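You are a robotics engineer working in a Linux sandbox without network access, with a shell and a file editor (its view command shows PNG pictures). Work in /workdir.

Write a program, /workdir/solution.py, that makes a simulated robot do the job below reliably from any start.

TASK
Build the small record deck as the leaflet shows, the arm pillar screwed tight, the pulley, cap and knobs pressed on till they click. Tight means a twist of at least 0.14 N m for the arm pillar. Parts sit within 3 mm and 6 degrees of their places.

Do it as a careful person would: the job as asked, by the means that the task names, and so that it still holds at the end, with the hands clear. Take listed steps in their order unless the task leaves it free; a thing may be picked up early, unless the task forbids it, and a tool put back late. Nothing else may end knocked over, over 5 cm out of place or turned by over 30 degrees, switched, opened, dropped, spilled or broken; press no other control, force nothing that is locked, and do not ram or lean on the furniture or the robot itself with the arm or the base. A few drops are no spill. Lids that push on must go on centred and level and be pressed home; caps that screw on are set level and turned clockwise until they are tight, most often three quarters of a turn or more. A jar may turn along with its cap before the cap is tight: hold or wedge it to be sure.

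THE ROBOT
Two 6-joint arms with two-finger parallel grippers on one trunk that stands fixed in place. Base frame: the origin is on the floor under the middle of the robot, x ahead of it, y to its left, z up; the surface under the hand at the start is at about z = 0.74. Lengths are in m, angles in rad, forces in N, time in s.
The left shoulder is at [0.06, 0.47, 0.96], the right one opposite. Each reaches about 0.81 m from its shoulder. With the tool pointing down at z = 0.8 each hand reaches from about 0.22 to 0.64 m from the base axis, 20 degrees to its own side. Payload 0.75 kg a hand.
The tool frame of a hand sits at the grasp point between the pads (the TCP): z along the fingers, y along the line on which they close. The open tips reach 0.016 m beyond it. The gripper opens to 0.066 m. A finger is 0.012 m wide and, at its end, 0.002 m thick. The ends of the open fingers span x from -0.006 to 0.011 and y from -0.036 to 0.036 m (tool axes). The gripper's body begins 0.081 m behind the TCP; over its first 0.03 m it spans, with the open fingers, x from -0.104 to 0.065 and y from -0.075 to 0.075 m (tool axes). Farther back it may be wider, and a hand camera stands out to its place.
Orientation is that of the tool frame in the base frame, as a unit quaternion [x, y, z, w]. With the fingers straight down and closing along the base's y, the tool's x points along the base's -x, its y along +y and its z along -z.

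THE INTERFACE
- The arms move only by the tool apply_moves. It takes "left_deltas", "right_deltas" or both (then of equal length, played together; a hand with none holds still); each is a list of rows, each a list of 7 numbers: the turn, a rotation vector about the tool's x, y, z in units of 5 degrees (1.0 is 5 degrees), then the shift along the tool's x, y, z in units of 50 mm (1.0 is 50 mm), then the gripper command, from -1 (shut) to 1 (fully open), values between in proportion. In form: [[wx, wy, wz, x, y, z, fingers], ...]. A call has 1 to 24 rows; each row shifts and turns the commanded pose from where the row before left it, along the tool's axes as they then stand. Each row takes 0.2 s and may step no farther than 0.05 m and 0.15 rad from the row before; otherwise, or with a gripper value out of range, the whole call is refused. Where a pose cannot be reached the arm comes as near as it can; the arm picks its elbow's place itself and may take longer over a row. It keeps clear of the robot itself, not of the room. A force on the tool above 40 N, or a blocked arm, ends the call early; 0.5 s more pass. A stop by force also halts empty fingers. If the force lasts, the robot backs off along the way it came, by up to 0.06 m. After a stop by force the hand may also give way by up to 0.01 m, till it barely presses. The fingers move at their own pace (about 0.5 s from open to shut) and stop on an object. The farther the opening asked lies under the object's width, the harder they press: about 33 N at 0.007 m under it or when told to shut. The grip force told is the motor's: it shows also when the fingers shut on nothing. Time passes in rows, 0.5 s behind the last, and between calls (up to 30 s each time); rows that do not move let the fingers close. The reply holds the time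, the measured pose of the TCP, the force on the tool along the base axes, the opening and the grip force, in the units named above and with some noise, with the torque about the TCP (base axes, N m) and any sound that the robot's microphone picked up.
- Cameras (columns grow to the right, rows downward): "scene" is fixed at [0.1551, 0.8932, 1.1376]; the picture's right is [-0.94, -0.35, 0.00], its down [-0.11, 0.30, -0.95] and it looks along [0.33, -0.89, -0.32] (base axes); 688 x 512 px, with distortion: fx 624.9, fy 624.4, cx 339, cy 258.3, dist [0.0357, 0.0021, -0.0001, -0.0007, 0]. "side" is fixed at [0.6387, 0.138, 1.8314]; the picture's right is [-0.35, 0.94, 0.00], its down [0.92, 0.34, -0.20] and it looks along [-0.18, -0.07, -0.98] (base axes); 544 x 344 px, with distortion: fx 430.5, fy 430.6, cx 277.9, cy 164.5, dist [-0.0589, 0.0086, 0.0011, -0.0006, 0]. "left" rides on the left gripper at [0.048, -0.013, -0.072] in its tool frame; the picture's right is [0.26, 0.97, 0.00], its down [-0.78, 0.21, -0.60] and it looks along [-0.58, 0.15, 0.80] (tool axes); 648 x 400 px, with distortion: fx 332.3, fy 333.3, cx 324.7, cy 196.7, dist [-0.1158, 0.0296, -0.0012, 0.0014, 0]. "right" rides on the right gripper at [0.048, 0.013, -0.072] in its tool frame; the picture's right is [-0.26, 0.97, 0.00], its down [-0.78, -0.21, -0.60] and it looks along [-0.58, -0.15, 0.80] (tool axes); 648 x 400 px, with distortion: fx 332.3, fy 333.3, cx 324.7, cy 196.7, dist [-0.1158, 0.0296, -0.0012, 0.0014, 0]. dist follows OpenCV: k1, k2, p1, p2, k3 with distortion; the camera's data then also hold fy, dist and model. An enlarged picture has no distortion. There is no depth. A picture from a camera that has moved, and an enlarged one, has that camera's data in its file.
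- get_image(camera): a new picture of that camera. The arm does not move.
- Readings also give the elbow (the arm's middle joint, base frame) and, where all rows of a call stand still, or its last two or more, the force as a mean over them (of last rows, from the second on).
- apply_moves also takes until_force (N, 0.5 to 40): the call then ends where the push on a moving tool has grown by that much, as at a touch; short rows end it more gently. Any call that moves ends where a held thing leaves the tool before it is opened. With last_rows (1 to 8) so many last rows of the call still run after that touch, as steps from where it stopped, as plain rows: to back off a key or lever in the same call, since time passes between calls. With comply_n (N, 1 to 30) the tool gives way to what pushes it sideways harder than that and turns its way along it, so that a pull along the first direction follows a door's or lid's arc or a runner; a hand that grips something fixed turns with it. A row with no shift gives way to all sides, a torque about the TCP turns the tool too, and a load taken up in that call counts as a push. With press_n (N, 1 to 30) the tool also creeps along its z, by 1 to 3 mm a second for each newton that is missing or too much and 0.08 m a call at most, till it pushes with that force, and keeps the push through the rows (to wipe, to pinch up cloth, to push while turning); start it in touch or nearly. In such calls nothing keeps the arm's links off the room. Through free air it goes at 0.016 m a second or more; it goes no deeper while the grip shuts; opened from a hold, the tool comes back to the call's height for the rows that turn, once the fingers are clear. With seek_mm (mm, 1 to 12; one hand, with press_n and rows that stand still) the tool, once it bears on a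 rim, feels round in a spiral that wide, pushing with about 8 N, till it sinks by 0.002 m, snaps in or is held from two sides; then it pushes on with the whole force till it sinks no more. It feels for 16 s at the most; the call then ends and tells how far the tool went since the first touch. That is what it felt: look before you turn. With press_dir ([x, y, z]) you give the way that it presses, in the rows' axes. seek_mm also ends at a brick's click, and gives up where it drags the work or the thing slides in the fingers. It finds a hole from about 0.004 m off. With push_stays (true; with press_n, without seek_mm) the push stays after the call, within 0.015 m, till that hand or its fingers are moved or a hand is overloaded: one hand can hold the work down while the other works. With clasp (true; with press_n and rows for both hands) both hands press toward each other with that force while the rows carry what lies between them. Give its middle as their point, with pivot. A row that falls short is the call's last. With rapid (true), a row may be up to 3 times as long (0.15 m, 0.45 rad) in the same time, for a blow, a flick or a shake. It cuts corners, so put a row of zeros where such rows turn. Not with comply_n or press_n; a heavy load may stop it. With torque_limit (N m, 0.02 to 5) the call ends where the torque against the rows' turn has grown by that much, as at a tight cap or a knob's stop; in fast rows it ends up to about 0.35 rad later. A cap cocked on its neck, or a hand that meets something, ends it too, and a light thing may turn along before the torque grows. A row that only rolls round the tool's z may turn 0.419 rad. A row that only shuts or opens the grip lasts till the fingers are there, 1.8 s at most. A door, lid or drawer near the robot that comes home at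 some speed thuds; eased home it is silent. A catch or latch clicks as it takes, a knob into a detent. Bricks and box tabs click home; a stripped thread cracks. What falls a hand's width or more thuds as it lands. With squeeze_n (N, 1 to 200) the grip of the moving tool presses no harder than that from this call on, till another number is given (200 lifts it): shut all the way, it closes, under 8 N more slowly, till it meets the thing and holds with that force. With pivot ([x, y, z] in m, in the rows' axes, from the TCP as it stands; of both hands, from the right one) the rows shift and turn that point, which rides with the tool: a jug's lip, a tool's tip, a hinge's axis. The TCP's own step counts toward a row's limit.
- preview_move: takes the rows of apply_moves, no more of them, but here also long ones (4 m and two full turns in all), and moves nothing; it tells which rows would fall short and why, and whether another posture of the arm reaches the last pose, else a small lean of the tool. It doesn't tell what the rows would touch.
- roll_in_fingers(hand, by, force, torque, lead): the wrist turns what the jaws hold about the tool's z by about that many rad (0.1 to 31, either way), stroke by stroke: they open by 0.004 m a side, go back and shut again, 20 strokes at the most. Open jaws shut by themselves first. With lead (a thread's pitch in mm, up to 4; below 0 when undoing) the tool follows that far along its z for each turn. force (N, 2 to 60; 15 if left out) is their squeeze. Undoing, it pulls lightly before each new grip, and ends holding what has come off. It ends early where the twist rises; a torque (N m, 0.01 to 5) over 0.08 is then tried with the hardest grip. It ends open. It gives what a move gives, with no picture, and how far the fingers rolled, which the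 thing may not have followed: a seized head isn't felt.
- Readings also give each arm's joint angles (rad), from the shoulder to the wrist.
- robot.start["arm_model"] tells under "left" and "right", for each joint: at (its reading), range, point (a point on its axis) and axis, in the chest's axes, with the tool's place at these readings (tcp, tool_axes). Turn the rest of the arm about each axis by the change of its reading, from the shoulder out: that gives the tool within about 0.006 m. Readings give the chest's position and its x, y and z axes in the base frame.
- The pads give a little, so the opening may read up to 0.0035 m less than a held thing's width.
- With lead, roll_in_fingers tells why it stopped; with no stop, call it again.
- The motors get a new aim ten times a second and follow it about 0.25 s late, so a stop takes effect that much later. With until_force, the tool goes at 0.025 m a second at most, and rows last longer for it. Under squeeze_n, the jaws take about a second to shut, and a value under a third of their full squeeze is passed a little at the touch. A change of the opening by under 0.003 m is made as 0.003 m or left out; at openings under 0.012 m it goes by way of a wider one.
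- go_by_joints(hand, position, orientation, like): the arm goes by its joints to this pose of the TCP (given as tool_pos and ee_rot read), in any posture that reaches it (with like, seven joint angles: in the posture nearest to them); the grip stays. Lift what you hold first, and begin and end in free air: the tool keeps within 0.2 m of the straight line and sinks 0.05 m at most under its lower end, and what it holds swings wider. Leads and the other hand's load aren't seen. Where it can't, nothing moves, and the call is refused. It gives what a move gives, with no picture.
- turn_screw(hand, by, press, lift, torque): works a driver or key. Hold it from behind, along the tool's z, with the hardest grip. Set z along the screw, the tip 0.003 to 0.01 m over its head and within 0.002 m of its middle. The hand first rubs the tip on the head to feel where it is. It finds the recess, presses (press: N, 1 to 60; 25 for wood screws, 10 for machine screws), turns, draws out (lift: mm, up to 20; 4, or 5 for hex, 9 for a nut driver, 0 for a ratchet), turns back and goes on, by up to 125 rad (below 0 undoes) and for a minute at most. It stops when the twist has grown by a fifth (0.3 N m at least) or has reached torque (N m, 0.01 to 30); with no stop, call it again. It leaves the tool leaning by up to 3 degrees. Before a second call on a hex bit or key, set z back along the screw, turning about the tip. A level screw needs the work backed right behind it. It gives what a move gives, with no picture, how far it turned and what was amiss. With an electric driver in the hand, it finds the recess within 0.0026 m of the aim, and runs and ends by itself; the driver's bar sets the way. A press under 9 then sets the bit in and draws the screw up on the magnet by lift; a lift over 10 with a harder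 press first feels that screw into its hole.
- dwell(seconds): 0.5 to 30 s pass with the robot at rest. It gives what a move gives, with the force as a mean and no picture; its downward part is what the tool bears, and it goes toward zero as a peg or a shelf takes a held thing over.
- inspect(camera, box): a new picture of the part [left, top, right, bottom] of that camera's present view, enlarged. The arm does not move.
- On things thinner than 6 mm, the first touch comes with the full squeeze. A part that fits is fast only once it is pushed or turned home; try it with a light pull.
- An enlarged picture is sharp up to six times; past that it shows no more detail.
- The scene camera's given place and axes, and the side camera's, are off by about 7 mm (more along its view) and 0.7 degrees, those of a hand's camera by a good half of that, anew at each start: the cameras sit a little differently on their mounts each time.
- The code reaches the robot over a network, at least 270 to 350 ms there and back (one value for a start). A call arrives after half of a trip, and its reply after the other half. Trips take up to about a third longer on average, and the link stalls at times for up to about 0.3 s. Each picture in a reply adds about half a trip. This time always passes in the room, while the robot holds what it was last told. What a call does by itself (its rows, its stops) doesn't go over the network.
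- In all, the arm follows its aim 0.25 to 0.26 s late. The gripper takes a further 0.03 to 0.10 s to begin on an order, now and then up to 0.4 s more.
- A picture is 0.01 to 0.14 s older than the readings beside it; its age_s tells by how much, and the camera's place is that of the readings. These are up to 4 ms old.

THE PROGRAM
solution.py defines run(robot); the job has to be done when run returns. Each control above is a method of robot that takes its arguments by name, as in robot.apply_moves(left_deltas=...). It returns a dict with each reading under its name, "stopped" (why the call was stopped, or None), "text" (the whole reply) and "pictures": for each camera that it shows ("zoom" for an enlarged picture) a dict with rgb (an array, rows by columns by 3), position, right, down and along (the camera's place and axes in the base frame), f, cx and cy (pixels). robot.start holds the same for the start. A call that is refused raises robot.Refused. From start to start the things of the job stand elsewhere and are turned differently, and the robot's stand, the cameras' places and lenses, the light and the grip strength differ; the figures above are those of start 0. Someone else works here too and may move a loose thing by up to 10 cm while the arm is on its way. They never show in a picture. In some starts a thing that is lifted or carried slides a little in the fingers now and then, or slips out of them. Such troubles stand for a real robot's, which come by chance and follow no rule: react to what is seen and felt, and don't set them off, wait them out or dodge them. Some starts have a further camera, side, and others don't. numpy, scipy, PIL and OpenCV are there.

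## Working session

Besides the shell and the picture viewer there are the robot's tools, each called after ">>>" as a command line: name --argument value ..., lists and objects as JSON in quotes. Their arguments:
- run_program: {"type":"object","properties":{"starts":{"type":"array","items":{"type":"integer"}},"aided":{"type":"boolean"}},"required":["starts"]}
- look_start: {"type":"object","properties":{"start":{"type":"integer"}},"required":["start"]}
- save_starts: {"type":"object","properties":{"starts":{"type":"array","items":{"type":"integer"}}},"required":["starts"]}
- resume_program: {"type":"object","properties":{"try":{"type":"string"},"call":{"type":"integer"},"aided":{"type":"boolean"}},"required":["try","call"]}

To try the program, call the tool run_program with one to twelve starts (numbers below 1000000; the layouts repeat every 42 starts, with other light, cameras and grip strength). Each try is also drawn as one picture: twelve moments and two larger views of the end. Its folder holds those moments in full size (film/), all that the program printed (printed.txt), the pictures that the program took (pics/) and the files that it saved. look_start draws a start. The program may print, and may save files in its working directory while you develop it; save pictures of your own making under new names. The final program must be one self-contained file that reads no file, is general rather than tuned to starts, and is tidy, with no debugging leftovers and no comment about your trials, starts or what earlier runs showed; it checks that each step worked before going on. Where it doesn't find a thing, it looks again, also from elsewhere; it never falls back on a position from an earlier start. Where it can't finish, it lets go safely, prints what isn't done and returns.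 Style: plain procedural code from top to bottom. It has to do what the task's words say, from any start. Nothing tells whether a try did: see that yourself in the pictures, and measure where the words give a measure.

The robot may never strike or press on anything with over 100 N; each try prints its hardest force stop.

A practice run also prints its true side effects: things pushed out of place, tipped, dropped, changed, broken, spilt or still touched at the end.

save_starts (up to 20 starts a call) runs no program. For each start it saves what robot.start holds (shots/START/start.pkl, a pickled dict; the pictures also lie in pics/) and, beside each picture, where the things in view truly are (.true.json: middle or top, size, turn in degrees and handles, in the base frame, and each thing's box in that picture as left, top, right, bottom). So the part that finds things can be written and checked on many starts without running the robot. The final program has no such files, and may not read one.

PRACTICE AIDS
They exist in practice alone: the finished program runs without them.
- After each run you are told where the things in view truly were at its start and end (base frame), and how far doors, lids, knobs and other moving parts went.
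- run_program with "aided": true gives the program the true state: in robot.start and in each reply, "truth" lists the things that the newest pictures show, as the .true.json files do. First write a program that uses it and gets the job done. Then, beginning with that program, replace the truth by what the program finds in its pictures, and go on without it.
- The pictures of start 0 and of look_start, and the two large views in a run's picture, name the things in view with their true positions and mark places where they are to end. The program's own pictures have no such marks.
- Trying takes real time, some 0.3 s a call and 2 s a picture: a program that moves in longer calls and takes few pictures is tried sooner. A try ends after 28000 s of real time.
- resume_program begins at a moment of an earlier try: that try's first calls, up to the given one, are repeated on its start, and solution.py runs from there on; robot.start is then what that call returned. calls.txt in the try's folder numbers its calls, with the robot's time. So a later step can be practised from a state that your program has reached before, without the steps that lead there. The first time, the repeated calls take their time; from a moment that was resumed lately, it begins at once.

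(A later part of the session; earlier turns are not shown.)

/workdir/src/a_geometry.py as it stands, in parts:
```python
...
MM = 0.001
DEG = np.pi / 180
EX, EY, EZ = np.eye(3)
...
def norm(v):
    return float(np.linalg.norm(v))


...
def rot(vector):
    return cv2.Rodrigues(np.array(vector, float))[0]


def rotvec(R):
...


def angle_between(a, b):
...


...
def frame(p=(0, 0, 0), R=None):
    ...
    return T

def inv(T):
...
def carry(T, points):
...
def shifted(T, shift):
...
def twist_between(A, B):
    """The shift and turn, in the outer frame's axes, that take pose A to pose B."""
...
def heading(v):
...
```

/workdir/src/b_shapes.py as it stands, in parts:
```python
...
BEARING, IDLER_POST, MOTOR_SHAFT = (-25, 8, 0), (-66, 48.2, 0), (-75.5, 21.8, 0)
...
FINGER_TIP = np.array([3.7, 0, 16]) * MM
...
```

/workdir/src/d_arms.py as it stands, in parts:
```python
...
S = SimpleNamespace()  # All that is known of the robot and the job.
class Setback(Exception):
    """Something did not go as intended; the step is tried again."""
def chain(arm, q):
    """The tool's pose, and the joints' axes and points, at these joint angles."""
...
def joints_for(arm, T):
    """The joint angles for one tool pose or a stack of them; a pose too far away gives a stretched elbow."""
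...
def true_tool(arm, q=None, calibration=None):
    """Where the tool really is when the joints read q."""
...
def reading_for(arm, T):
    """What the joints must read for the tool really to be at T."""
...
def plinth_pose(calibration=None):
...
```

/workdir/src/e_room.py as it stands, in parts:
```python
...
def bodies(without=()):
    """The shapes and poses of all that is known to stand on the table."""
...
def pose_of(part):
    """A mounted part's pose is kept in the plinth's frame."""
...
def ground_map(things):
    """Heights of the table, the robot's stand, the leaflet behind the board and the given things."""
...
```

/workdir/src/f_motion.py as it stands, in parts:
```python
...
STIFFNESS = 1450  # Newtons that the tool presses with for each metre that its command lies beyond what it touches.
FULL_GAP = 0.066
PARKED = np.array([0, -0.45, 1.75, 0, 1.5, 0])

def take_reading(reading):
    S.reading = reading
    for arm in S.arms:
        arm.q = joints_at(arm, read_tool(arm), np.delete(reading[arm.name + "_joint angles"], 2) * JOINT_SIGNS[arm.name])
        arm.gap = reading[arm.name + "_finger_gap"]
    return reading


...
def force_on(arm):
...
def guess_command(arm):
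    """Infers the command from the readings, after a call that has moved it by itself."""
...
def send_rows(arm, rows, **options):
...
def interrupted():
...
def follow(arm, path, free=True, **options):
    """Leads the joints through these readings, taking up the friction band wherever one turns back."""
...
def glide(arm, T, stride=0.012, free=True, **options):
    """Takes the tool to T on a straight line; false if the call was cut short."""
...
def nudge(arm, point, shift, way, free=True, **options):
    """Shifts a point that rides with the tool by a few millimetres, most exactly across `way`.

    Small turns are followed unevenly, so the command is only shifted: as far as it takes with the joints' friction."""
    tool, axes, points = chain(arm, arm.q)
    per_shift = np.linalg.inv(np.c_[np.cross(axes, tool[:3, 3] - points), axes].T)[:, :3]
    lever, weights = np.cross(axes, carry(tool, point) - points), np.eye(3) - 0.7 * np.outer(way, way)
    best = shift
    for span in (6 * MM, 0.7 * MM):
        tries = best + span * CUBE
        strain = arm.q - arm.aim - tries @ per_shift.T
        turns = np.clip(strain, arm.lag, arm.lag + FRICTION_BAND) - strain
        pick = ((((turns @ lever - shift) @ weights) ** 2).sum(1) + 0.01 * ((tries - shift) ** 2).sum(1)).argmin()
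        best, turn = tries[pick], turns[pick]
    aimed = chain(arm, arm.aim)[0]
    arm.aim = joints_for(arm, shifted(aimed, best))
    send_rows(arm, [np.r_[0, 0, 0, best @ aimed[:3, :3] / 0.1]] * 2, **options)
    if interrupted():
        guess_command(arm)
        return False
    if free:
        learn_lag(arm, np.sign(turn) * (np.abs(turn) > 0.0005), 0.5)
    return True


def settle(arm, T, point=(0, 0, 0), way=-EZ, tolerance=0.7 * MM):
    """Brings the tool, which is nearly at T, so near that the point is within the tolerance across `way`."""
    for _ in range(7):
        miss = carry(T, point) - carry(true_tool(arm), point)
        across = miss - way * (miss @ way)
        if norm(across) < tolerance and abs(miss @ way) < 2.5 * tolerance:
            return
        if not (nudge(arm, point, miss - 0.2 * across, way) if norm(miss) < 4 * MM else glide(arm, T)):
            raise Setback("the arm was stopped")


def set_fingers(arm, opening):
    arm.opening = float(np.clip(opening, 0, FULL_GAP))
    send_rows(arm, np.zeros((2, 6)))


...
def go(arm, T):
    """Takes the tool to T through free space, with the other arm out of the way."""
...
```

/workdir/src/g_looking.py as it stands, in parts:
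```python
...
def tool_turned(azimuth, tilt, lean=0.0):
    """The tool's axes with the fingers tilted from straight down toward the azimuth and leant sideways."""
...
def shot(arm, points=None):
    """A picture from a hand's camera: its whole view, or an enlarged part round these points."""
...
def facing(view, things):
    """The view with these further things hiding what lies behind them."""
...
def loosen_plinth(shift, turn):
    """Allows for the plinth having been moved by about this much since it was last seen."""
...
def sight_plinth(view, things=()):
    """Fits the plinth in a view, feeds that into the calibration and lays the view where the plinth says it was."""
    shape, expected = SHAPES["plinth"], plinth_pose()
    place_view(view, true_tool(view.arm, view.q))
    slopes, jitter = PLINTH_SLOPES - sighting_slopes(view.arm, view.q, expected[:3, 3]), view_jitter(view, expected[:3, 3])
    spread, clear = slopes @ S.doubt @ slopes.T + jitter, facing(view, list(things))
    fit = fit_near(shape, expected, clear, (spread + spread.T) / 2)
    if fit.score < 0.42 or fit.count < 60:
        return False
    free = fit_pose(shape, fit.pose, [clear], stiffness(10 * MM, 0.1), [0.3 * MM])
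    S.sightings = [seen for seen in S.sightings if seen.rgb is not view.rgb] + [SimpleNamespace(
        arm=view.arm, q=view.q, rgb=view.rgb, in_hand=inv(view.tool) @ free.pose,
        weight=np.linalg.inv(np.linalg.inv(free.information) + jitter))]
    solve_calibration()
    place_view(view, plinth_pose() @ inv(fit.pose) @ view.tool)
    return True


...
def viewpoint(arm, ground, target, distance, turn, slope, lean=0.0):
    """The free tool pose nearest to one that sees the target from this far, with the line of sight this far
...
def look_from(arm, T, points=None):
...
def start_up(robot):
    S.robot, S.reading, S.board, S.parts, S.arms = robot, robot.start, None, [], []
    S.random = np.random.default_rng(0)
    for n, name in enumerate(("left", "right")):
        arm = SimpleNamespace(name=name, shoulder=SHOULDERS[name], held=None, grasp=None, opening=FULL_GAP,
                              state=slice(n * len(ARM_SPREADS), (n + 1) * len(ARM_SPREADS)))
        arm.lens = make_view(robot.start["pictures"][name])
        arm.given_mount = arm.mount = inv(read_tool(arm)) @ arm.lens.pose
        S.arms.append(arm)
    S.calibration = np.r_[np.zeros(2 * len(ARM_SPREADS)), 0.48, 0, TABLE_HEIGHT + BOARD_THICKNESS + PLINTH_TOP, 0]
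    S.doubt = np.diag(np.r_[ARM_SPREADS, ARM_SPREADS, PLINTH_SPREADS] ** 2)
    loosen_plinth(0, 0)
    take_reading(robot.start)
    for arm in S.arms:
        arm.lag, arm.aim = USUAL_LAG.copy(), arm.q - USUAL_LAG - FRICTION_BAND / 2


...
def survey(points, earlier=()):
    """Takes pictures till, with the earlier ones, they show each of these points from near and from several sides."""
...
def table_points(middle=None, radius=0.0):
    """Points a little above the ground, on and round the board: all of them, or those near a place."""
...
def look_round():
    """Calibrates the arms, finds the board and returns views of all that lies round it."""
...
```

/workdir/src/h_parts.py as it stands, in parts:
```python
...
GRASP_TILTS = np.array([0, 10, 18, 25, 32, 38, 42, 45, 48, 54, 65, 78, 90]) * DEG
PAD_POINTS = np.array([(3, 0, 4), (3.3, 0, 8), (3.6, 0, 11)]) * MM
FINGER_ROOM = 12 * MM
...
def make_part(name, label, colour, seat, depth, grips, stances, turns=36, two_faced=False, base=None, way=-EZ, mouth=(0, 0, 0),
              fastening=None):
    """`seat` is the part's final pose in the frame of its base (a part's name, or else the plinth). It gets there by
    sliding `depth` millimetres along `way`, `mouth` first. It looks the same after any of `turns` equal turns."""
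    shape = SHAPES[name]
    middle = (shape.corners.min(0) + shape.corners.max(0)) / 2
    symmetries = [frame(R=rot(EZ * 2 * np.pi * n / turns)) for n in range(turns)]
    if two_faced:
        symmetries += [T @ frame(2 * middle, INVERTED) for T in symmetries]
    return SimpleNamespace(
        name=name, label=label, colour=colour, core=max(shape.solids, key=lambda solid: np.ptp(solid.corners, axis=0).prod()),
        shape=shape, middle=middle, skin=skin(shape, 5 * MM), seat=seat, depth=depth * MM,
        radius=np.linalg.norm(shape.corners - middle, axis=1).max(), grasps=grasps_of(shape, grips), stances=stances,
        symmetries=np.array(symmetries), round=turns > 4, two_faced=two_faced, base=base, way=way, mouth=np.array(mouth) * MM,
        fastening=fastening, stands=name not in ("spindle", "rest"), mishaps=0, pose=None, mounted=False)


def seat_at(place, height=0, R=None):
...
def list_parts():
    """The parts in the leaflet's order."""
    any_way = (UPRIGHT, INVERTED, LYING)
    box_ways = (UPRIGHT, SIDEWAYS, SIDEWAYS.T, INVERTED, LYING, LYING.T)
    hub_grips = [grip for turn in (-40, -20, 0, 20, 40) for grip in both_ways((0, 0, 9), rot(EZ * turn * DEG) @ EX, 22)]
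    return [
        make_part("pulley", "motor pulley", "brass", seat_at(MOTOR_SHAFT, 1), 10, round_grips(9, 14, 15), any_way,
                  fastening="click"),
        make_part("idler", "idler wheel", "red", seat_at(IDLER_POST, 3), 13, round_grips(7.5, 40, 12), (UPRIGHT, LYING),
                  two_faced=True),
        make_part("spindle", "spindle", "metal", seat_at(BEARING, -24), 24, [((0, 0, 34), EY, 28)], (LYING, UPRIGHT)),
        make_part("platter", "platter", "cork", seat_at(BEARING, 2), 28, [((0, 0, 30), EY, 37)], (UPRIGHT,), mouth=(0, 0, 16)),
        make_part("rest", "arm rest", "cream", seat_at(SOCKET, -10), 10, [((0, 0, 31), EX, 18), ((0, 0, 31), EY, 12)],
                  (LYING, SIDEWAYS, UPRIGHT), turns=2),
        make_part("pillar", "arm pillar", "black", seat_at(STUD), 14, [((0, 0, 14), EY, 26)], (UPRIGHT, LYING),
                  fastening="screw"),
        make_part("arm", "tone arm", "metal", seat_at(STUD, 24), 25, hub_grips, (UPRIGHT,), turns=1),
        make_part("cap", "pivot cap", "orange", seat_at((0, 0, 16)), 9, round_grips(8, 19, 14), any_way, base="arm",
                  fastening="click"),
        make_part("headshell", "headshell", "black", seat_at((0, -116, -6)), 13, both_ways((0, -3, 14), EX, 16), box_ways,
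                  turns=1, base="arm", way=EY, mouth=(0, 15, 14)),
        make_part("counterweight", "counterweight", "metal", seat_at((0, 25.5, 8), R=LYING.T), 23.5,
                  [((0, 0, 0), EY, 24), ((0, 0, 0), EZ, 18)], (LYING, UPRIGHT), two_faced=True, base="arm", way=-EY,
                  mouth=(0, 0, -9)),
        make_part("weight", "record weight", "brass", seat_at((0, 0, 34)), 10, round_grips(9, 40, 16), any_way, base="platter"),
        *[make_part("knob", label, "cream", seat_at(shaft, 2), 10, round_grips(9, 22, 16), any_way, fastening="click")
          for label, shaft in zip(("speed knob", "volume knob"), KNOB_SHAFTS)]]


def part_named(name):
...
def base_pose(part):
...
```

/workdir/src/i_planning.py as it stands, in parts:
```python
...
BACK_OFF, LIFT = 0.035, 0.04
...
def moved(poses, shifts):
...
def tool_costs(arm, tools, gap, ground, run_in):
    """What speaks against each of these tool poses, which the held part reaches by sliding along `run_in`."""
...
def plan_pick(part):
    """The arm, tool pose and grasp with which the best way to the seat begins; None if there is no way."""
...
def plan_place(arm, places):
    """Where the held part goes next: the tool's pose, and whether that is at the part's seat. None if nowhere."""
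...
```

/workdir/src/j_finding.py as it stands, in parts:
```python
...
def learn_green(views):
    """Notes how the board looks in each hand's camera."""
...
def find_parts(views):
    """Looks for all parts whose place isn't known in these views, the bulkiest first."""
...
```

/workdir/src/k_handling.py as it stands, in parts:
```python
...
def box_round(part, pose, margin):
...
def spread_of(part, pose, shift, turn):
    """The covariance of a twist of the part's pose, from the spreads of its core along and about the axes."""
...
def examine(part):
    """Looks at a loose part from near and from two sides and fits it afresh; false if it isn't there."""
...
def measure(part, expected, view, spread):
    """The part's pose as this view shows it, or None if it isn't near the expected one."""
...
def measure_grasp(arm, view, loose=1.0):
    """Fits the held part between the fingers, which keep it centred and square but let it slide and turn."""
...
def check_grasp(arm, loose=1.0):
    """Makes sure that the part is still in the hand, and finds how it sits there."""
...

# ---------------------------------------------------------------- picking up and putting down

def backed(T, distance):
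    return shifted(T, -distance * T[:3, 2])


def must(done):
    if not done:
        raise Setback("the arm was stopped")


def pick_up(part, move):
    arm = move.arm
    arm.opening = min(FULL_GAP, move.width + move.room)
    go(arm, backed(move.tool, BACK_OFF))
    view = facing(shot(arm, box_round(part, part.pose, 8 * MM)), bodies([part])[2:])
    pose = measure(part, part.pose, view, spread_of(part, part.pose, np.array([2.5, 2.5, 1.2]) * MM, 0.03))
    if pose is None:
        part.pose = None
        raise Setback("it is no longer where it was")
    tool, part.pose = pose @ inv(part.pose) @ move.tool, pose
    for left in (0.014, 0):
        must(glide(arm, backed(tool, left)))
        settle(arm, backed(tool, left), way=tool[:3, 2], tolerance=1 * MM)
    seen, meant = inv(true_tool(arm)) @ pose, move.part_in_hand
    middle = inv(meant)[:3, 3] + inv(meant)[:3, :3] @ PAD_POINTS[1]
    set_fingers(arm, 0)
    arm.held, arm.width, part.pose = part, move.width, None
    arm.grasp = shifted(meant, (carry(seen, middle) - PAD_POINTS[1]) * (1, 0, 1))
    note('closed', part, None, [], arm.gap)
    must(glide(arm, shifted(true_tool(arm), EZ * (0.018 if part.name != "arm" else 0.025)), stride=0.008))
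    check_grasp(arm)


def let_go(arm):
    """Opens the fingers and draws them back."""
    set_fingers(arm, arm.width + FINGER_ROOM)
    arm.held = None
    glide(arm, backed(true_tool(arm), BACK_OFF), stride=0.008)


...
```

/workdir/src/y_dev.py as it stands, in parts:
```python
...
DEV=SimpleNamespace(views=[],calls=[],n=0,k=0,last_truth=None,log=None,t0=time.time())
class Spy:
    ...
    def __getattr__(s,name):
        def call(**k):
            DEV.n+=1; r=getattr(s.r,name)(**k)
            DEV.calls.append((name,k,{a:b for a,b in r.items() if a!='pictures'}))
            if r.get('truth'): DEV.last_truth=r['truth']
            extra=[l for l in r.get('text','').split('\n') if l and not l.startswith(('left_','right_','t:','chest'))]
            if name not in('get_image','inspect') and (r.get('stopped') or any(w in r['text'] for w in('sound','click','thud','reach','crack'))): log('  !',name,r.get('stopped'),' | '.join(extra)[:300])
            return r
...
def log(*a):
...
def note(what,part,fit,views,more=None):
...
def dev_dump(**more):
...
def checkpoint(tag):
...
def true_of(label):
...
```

```bash
cd /workdir; python3 - <<'EOF'
p='/workdir/src/f_motion.py'; s=open(p).read()
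a=s.index("def settle("); b=s.index("def set_fingers")
s=s[:a]+'''def must(done):
    if not done:
        raise Setback("the arm was stopped")


def miss_of(arm, T, point, way):
    """How far the point lies from where it would with the tool at T: across `way`, and short along it."""
    miss = carry(T, point) - carry(true_tool(arm), point)
    return miss - way * (miss @ way), float(miss @ way)


def close_in(arm, T, point, way, gap, tolerance):
    """Creeps along `way` toward the tool pose T, no nearer than the gap, till the point is in line with its place."""
    for _ in range(7):
        across, short = miss_of(arm, T, point, way)
        note('close', None, None, [], np.r_[across, short - gap] * 1000)
        if norm(across) < tolerance and short < gap + 3.5 * MM:
            return
        step = np.clip(short - gap, 0, max(2 * MM, short - gap - 3 * MM)) - np.clip(gap - short - 2 * MM, 0, None)
        must(nudge(arm, point, 0.85 * across + way * step, way))


def push(arm, shift):
    """Shifts the command, whether or not the tool can follow."""
    count, aimed = int(norm(shift) / 0.005) + 2, chain(arm, arm.aim)[0]
    arm.aim = joints_for(arm, shifted(aimed, shift))
    send_rows(arm, [np.r_[0, 0, 0, shift @ aimed[:3, :3] / 0.05 / count]] * count)
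    if interrupted():
        guess_command(arm)


'''+s[b:]
s=s.replace('''    best = shift
    for span in (6 * MM, 0.7 * MM):''','''    best = shift
    for span in (7 * MM, 0.8 * MM):''')
s=s.replace('''def take_reading(reading):
    S.reading = reading
''','''def take_reading(reading):
    S.reading = reading
    S.clicks += any(word in line for line in reading.get("text", "").splitlines() if "heard" in line
                    for word in ("snap", "click"))
''')
open(p,'w').write(s)
p='/workdir/src/g_looking.py'; s=open(p).read()
s=s.replace("    S.random = np.random.default_rng(0)\n","    S.random, S.clicks = np.random.default_rng(0), 0\n")
s=s.replace('''    if fit.score < 0.42 or fit.count < 60:
''','''    if S.parts:
        note('plinth', None, fit, [clear], expected)
    if fit.score < 0.42 or fit.count < 60:
''')
open(p,'w').write(s)
p='/workdir/src/h_parts.py'; s=open(p).read()
s=s.replace("mishaps=0, pose=None, mounted=False)","mishaps=0, pose=None, mounted=False,\n        fastened=False, done=False, last_seen=None)")
s=s.replace('seat_at(MOTOR_SHAFT, 1), 10,','seat_at(MOTOR_SHAFT, 1.5), 9.5,')
open(p,'w').write(s)

p='/workdir/src/k_handling.py'; s=open(p).read()
s=s[:s.index("# ---------------------------------------------------------------- picking up")]
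s+='''# ---------------------------------------------------------------- picking up and putting down

def backed(T, distance):
    return shifted(T, -distance * T[:3, 2])


def grip(part, move):
    """Takes hold of the part as planned, after a last look from just before it."""
    arm, planned = move.arm, pose_of(part)
    arm.opening = min(FULL_GAP, move.width + move.room)
    go(arm, backed(move.tool, BACK_OFF))
    view = facing(shot(arm, box_round(part, planned, 8 * MM)), bodies([part])[2:])
    pose = measure(part, planned, view, spread_of(part, planned, np.array([2.5, 2.5, 1.2]) * MM, 0.03))
    if pose is None:
        raise Setback("it is no longer where it was")
    tool = pose @ inv(planned) @ move.tool
    must(glide(arm, backed(tool, 0.017)))
    close_in(arm, tool, PAD_POINTS[1], tool[:3, 2], 0.013, 0.2 * move.room)
    must(glide(arm, backed(tool, 0.002), stride=0.008))
    close_in(arm, tool, PAD_POINTS[1], tool[:3, 2], -0.002, 1.2 * MM)
    middle = carry(inv(true_tool(arm)) @ pose @ inv(move.part_in_hand), PAD_POINTS[1])
    set_fingers(arm, 0)
    arm.held, arm.width = part, move.width
    arm.grasp = shifted(move.part_in_hand, (middle - PAD_POINTS[1]) * (1, 0, 1))
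    note('closed', part, None, [], np.r_[arm.gap, middle - PAD_POINTS[1]] * 1000)


def pick_up(part, move):
    grip(part, move)
    part.pose, part.mounted = None, False
    must(glide(move.arm, shifted(true_tool(move.arm), EZ * 0.025), stride=0.008))
    check_grasp(move.arm)


def let_go(arm):
    """Opens the fingers and draws them back."""
    tool = true_tool(arm)
    set_fingers(arm, arm.width + FINGER_ROOM)
    arm.held = None
    glide(arm, backed(tool, BACK_OFF), stride=0.008, free=False)


def put_down(arm, tool):
    part, pose = arm.held, tool @ arm.grasp
    go(arm, shifted(tool, EZ * 0.025))
    check_grasp(arm)
    tool = pose @ inv(arm.grasp)
    must(glide(arm, shifted(tool, EZ * 0.003), stride=0.008))
    for _ in range(3):
        short = miss_of(arm, tool, np.zeros(3), -EZ)[1]
        if short < -1.5 * MM or force_on(arm)[2] > 5.5:
            break
        must(nudge(arm, np.zeros(3), -EZ * (short + 2 * MM), -EZ, free=False))
    part.pose = shifted(true_tool(arm) @ arm.grasp, -EZ * miss_of(arm, tool, np.zeros(3), -EZ)[1])
    note('down', part, None, [], np.r_[(true_tool(arm)[:3, 3] - tool[:3, 3]) * 1000, force_on(arm)])
    let_go(arm)


# ---------------------------------------------------------------- mounting

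def measure_base(part, view):
    """Where the part's base stands as seen from the hand, in the frame in which the hand's pose is reckoned."""
    found = sight_plinth(view, [(other.shape, pose_of(other)) for other in S.parts if other.mounted])
    pose = plinth_pose()
    if not found:
        raise Setback("the plinth is not where it was")
    if part.base:
        base = part_named(part.base)
        spread = spread_of(base, pose_of(base), 0.6 * MM, np.array([0.7, 0.7, 1.2]) * DEG)
        pose = measure(base, pose_of(base), facing(view, bodies([base])[2:]), spread)
        if pose is None:
            raise Setback("the %s is not where it was" % base.label)
    return true_tool(view.arm, view.q) @ inv(view.tool) @ pose


def nearest_seat(part, base, pose):
    """Among the poses that count as seated on this base, the one turned most like the given pose."""
    seats = base @ part.seat @ part.symmetries
    seat = seats[(seats[:, :3, :3] * pose[:3, :3]).sum((1, 2)).argmax()]
    return seat @ frame(R=rot(EZ * rotvec(seat[:3, :3].T @ pose[:3, :3]) * part.round))


def line_up(arm, tool):
    """Brings the held part to just before its seat; returns the tool's pose at the seat, the way in and the point
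    of the part that goes first, in the tool's frame."""
    part = arm.held
    way = base_pose(part)[:3, :3] @ part.way
    go(arm, shifted(tool, -way * (part.depth + 0.008) + EZ * 0.01))
    check_grasp(arm)
    for last in (False, True):
        view = shot(arm)
        base = measure_base(part, view)
        if last and not measure_grasp(arm, view, 0.4):
            check_grasp(arm)
        tool, way = nearest_seat(part, base, true_tool(arm) @ arm.grasp) @ inv(arm.grasp), base[:3, :3] @ part.way
        if not last or norm(twist_between(true_tool(arm), tool)[3:]) > 2 * DEG:
            must(glide(arm, shifted(tool, -way * (part.depth + 0.008) + (EZ + way * way[2] ** 2) * 0.002), stride=0.006))
    mouths = np.array([part.mouth, 2 * part.middle - part.mouth][:1 + part.two_faced])
    mouth = carry(arm.grasp, mouths[(carry(tool @ arm.grasp, mouths) @ way).argmax()])
    close_in(arm, tool, mouth, way, part.depth + 1.5 * MM, 0.7 * MM)
    return tool, way, mouth


def slide_in(arm, tool, way, mouth):
    """Slides the part toward its seat in short steps; returns how far short of it it has come to rest."""
    depth = arm.held.depth
    aim, short = depth + 1 * MM, miss_of(arm, tool, mouth, way)[1]
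    while aim > -3 * MM and short - aim < 5 * MM:
        aim = max(min(aim, short) - (3.5 if short > depth - 4 * MM else 6) * MM, -3 * MM)
        across = miss_of(arm, tool, mouth, way)[0]
        must(nudge(arm, mouth, across * (0.8 if short > depth - 2 * MM else 0.3) + way * (short - aim), way, free=False))
        across, short = miss_of(arm, tool, mouth, way)
        note('slide', arm.held, None, [], np.r_[np.r_[aim, short, across] * 1000, force_on(arm)])
    return short


def feel_in(arm, tool, way, mouth):
    """Lets the arm feel round for the hole; returns how far short of its seat the part is then."""
    send_rows(arm, np.zeros((4, 6)), press_n=9, seek_mm=4, press_dir=[float(v) for v in way @ true_tool(arm)[:3, :3]])
    guess_command(arm)
    across, short = miss_of(arm, tool, mouth, way)
    note('seek', arm.held, None, [], (np.r_[short, across] * 1000, force_on(arm), S.reading["text"].splitlines()[-2:]))
    return short


def install(arm, tool):
    part = arm.held
    tool, way, mouth = line_up(arm, tool)
    short = slide_in(arm, tool, way, mouth)
    if short > part.depth - 4 * MM:
        short = feel_in(arm, tool, way, mouth)
    if short > part.depth - 4 * MM:
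        glide(arm, shifted(tool, -way * (part.depth + 0.006)), free=False)
        raise Setback("it did not go on")
    part.pose = inv(plinth_pose()) @ nearest_seat(part, base_pose(part), true_tool(arm) @ arm.grasp)
    part.mounted = True
    let_go(arm)
    loosen_plinth(0.5 * MM, 0.15 * DEG)


def seat_error(part):
    """Looks at a mounted part: how far it is short of its seat, how far to the side of it, and how much turned."""
    arm = min(S.arms, key=lambda arm: norm(pose_of(part)[:3, 3] - arm.shoulder))
    T = viewpoint(arm, ground_map(bodies()), carry(pose_of(part), part.middle), 0.13 + part.radius,
                  S.random.uniform(-0.6, 0.6), 0.9)
    if T is None:
        raise Setback("it cannot be seen")
    whole = look_from(arm, T)
    base = measure_base(part, whole)
    seat, way = nearest_seat(part, base, pose_of(part)), base[:3, :3] @ part.way
    view = facing(shot(arm, box_round(part, seat, 8 * MM)), bodies([part])[2:])
    spread = spread_of(part, seat, 0.6 * MM, 1.5 * DEG)
    spread[:3, :3] += np.outer(way, way) * (4 * MM) ** 2
    pose = measure(part, seat, view, spread)
    if pose is None:
        part.pose, part.mounted = None, False
        raise Setback("it is not on its seat")
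    error = twist_between(pose, nearest_seat(part, base, pose))
    part.pose = inv(plinth_pose()) @ base_pose(part) @ inv(base) @ pose
    note('seated', part, None, [], (inv(base) @ pose)[:3, 3] * 1000)
    return error[:3] @ way, norm(np.cross(error[:3], way)), norm(error[3:])


def press_home(part):
    """Presses on the part's top with the shut finger tips till it clicks, or with all due force."""
    top, ground = carry(pose_of(part), EZ * part.shape.corners[:, 2].max()), ground_map(bodies([part]))
    options = []
    for arm in S.arms:
        turns = [tool_turned(heading(top - arm.shoulder) + turn, tilt) @ rot(EZ * roll) for tilt in GRASP_TILTS[:9]
                 for turn in np.arange(-0.9, 1, 0.3) for roll in (0, 2.6, -2.6)]
        tips = [FINGER_TIP - EX * np.clip(30 * R[2, 0], -5, 5) * MM for R in turns]
        tools = np.array([frame(top - R @ tip, R) for R, tip in zip(turns, tips)])
        costs = tool_costs(arm, shifted_down(tools), 0, ground, -EZ * 0.02) + 0.1 * np.abs(reading_for(arm, tools[0]) - arm.q).max()
        options.append((costs.min(), arm, tools[costs.argmin()], tips[costs.argmin()]))
    cost, arm, tool, tip = min(options, key=lambda option: option[0])
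    if not np.isfinite(cost):
        raise Setback("it cannot be reached for pressing")
    arm.opening, clicks = 0, S.clicks
    go(arm, shifted(tool, EZ * 0.018))
    must(glide(arm, shifted(tool, EZ * 0.006), stride=0.008))
    close_in(arm, tool, tip, -EZ, 2.5 * MM, 1.5 * MM)
    slack = force_on(arm) * (1, 1, 0)
    for _ in range(9):
        force = force_on(arm)
        if S.clicks > clicks or force[2] > 33 or S.reading["stopped"]:
            break
        push(arm, (0.5 * (force - slack) * (1, 1, 0) * (force[2] > 6) - EZ * min(11, 35 - force[2])) / STIFFNESS)
        note('press', part, None, [], np.r_[force_on(arm), (true_tool(arm)[:3, 3] - tool[:3, 3]) * 1000])
    glide(arm, shifted(tool, EZ * 0.025), free=False)
    loosen_plinth(0.5 * MM, 0.15 * DEG)
    return S.clicks > clicks


def shifted_down(tools):
    return moved(tools, -EZ * 2 * MM)
'''
open(p,'w').write(s)
EOF
cat > src/l_screwing.py <<'EOF'


# ---------------------------------------------------------------- screwing

def plan_stroke(part):
    """The grasp that lets a hand turn the mounted part farthest clockwise in one stroke."""
    pose, ground, count = pose_of(part), ground_map(bodies([part])), len(part.symmetries)
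    tools, best = pose @ part.symmetries[::-1] @ part.grasps.poses[:, None], None
    for arm in S.arms:
        costs = tool_costs(arm, tools.reshape(-1, 4, 4), part.grasps.widths[0] + FINGER_ROOM, ground, -EZ * 0.005)
        fine, joints = costs.reshape(-1, count) < 0.45, joints_for(arm, tools)
        linked = fine & np.roll(fine, -1, 1) & (np.abs(np.roll(joints, -1, 1) - joints).max(2) < 0.45)
        runs = np.cumprod([np.roll(linked, -n, 1) for n in range(count // 2)], axis=0).sum(0)
        worth = runs * (1.2 - tools[:, :, 2, 2] - 3 * part.grasps.costs[:, None])
        grasp, first = np.unravel_index(worth.argmax(), worth.shape)
        if runs[grasp, first] > 1 and (best is None or worth.max() > best.worth):
            best = SimpleNamespace(arm=arm, tool=tools[grasp, first], width=part.grasps.widths[0], room=FINGER_ROOM,
                                   part_in_hand=inv(tools[grasp, first]) @ pose, worth=worth.max(),
                                   angle=runs[grasp, first] * 2 * np.pi / count)
    return best


def turned_about(T, point, angle):
    return frame(point, rot(EZ * angle)) @ frame(-point) @ T


def screw_tight(part):
    move = plan_stroke(part)
    if move is None:
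        raise Setback("there is no room to turn it")
    note('stroke', part, None, [], (move.arm.name, move.angle / DEG, angle_between(move.tool[:3, 2], -EZ) / DEG))
    grip(part, move)
    arm = move.arm
    first = true_tool(arm)
    axis = carry(first @ arm.grasp, np.zeros(3))
    for stroke in range(int(np.ceil(8 * np.pi / move.angle))):
        poses = [turned_about(shifted(first, -EZ * 1.5 * MM), axis, -angle) for angle in np.linspace(0, move.angle, 13)]
        for piece_ in (poses[1:5], poses[5:9], poses[9:]):
            must(follow(arm, np.array([reading_for(arm, T) for T in piece_]), free=False))
            moment = np.array(S.reading[arm.name + "_moment"])
            note('turn', part, None, [], np.r_[stroke, moment @ true_tool(arm)[:3, 2], moment, force_on(arm), true_tool(arm)[2, 3] * 1000 - first[2, 3] * 1000, arm.gap * 1000])
        set_fingers(arm, move.width + FINGER_ROOM)
        must(follow(arm, np.array([reading_for(arm, shifted(T, EZ * 1.5 * MM)) for T in poses[::-1]])))
        view = shot(arm, box_round(part, pose_of(part), 3 * MM))
        note('screwed', part, None, [view], [(t['centre'], t['yaw']) for t in true_of('pillar')])
        set_fingers(arm, 0)
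    let_go(arm)
    return True
EOF
cat > src/m_job.py <<'EOF'


# ---------------------------------------------------------------- the job

def locate(part):
    """Makes sure where a loose part lies; if it has gone, looks round its last place and then everywhere."""
    for radius in (0.13, 0.25, None, None):
        if part.pose is not None:
            part.last_seen = part.pose[:3, 3]
            if examine(part):
                return
        near = None if radius is None else part.last_seen
        find_parts(survey(table_points(near, radius)))
    raise Setback("it cannot be found")


def advance(part):
    """Takes the next step toward having the part in its place."""
    holder = next((arm for arm in S.arms if arm.held is part), None)
    if holder:
        goal = plan_place(holder, part.places)
        if goal is None:
            raise Setback("there is no place for it")
        (install if goal[1] else put_down)(holder, goal[0])
    elif not part.mounted:
        locate(part)
        move = plan_pick(part)
        if move is None:
            raise Setback("no hand can bring it to its place")
        note('plan', part, None, [], (move.arm.name, round(angle_between(part.grasps.poses[move.grasp][:3, 2], -EZ) / DEG), round(move.own_cost, 2), round(move.cost, 2)))
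        part.places, part.clicks = move.places, S.clicks
        pick_up(part, move)
    else:
        short, aside, turned = seat_error(part)
        note('error', part, None, [], np.array([short * 1000, aside * 1000, turned / DEG]))
        if part.fastening == "click" and not part.fastened:
            part.fastened = S.clicks > part.clicks or press_home(part)
            if not part.fastened:
                raise Setback("it has not clicked")
        elif part.fastening == "screw" and not part.fastened:
            part.fastened = screw_tight(part)
        else:
            part.done = True


def recover(part):
    """After a setback: backs the hands off and finds out whether the part is still held."""
    for arm in S.arms:
        if np.abs(arm.q - PARKED).max() > 0.1:
            if arm.held and abs(arm.gap + 1.5 * MM - arm.width) > 5 * MM:
                part.last_seen, arm.held = true_tool(arm)[:3, 3], None
            glide(arm, shifted(true_tool(arm), EZ * 0.02), free=False)


def mount(part):
    for _ in range(4):
        try:
            while not part.done:
                advance(part)
            return True
        except Setback as reason:
            print("%s: %s" % (part.label, reason))
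            note('SETBACK', part, None, [], reason)
            recover(part)
    return False
EOF
cat > exp/run_a.py <<'EOF'
def run(robot):
    robot=Spy(robot); start_up(robot)
    try:
        DEV.views+=look_round(); log('survey',len(DEV.views))
        learn_green(DEV.views); S.parts=list_parts(); find_parts(DEV.views)
        log(*['%s %.2f'%(p.name,p.fit.merit) for p in S.parts]); dev_dump(board=S.board)
        for n,part in enumerate(S.parts):
            take_reading(robot.dwell(seconds=0.5)); checkpoint('%d%s'%(n,part.name))
            if not mount(part): print('FAILED',part.label); break
    except Exception: log(traceback.format_exc()); print('CRASH')
    dev_dump(board=S.board)
EOF
sed -i "s/for w in('sound','click','thud','reach','crack')/for w in('heard','reach')/; s/if l and not l.startswith(('left_','right_','t:','chest'))/if l and not l.startswith(('left','right','t:','chest'))/" src/y_dev.py
sed -i 's/mishaps=0, pose=None/mishaps=0, places=None, clicks=0, pose=None/' src/h_parts.py
./mk exp/run_a.py
```

```text
2047 solution.py
```

>>> run_program --starts '[2,4,8,16,17,18]' --aided true

```text
start 2: the simulator could not run this start; take another

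start 4: the simulator could not run this start; take another

start 8: the simulator could not run this start; take another

start 16: the program did not end by itself; ended at 166 s after 73 calls; force stops 0; side effects: none; picture: runs/015_start16/film.png
truly, at the start (base frame, m): deck plinth middle [0.465, 0.06, 0.776], turned -90.0 degrees; idler wheel middle [0.311, 0.44, 0.755], turned 164.0 degrees; platter spindle middle [0.397, 0.436, 0.785], turned -9.0 degrees; deck platter middle [0.515, 0.325, 0.767], turned -90.0 degrees; record weight middle [0.57, -0.275, 0.758], turned -90.0 degrees; arm rest middle [0.43, -0.275, 0.776], turned -90.0 degrees; tone arm middle [0.513, -0.135, 0.77], turned -90.0 degrees; counterweight middle [0.464, -0.276, 0.762], turned -48.0 degrees; headshell middle [0.409, -0.205, 0.76], turned 64.0 degrees; motor pulley middle [0.615, 0.192, 0.757], turned 21.0 degrees; arm pillar middle [0.626, -0.251, 0.763], turned -52.0 degrees; pivot cap middle [0.504, -0.274, 0.757], turned 60.0 degrees; deck knob middle [0.376, -0.292, 0.758], turned -90.0 degrees; deck knob middle [0.327, -0.254, 0.758], turned 91.0 degrees; record deck parts board middle [0.475, 0.06, 0.756], turned -90.0 degrees; record deck leaflet middle [0.777, 0.159, 0.873], turned -96.0 degrees
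truly, at the end (base frame, m): deck plinth middle [0.465, 0.06, 0.776], turned -90.0 degrees; idler wheel middle [0.311, 0.44, 0.755], turned 164.0 degrees; platter spindle middle [0.397, 0.436, 0.785], turned -9.0 degrees; deck platter middle [0.515, 0.325, 0.767], turned -90.0 degrees; record weight middle [0.57, -0.275, 0.758], turned -90.0 degrees; arm rest middle [0.43, -0.275, 0.776], turned -90.0 degrees; tone arm middle [0.513, -0.135, 0.77], turned -90.0 degrees; counterweight middle [0.464, -0.276, 0.762], turned -48.0 degrees; headshell middle [0.409, -0.205, 0.76], turned 64.0 degrees; motor pulley middle [0.615, 0.192, 0.757], turned 21.0 degrees; arm pillar middle [0.626, -0.251, 0.763], turned -52.0 degrees; pivot cap middle [0.504, -0.274, 0.757], turned 60.0 degrees; deck knob middle [0.376, -0.292, 0.758], turned -90.0 degrees; deck knob middle [0.327, -0.254, 0.758], turned 91.0 degrees; record deck parts board middle [0.475, 0.06, 0.756], turned -90.0 degrees; record deck leaflet middle [0.777, 0.159, 0.873], turned -96.0 degrees

start 17: the simulator could not run this start; take another

start 18: the simulator could not run this start; take another
```

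```bash
cd /workdir; ls; ls runs | tail -20; wc -l src/*.py; free -m; for d in runs/015_*; do echo == $d; ls $d | head -20; tail -5 $d/log.txt; tail -5 $d/printed.txt; done
```

```text
bundle.py
dev.py
exp
mk
mont.py
pics
py
runs
shots
solution.py
src
start0
tmp
012_start10
012_start11
012_start13
012_start14
012_start15
012_start16
012_start2
012_start3
012_start5
012_start6
012_start7
012_start9
013_start2
014_start2
015_start16
015_start17
015_start18
015_start2
015_start4
015_start8
    84 src/a_geometry.py
   175 src/b_shapes.py
   228 src/c_vision.py
   101 src/d_arms.py
    94 src/e_room.py
   211 src/f_motion.py
   276 src/g_looking.py
   105 src/h_parts.py
   137 src/i_planning.py
   195 src/j_finding.py
   257 src/k_handling.py
    48 src/l_screwing.py
    65 src/m_job.py
    60 src/y_dev.py
  2036 total
               total        used        free      shared  buff/cache   available
Mem:            3984         312        3726          13         139        3672
Swap:              0           0           0
== runs/015_start16
calls.txt
film
film.png
log.txt
pics
printed.txt
solution.py
  73  200 survey 35
== runs/015_start17
log.txt
pics
printed.txt
solution.py
  75  193 survey 36
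== runs/015_start18
log.txt
pics
printed.txt
solution.py
  75  207 survey 36
== runs/015_start2
log.txt
pics
printed.txt
solution.py
  75  217 survey 36
== runs/015_start4
log.txt
pics
printed.txt
solution.py
  71  205 survey 34
== runs/015_start8
log.txt
pics
printed.txt
solution.py
  71  182 survey 34
```

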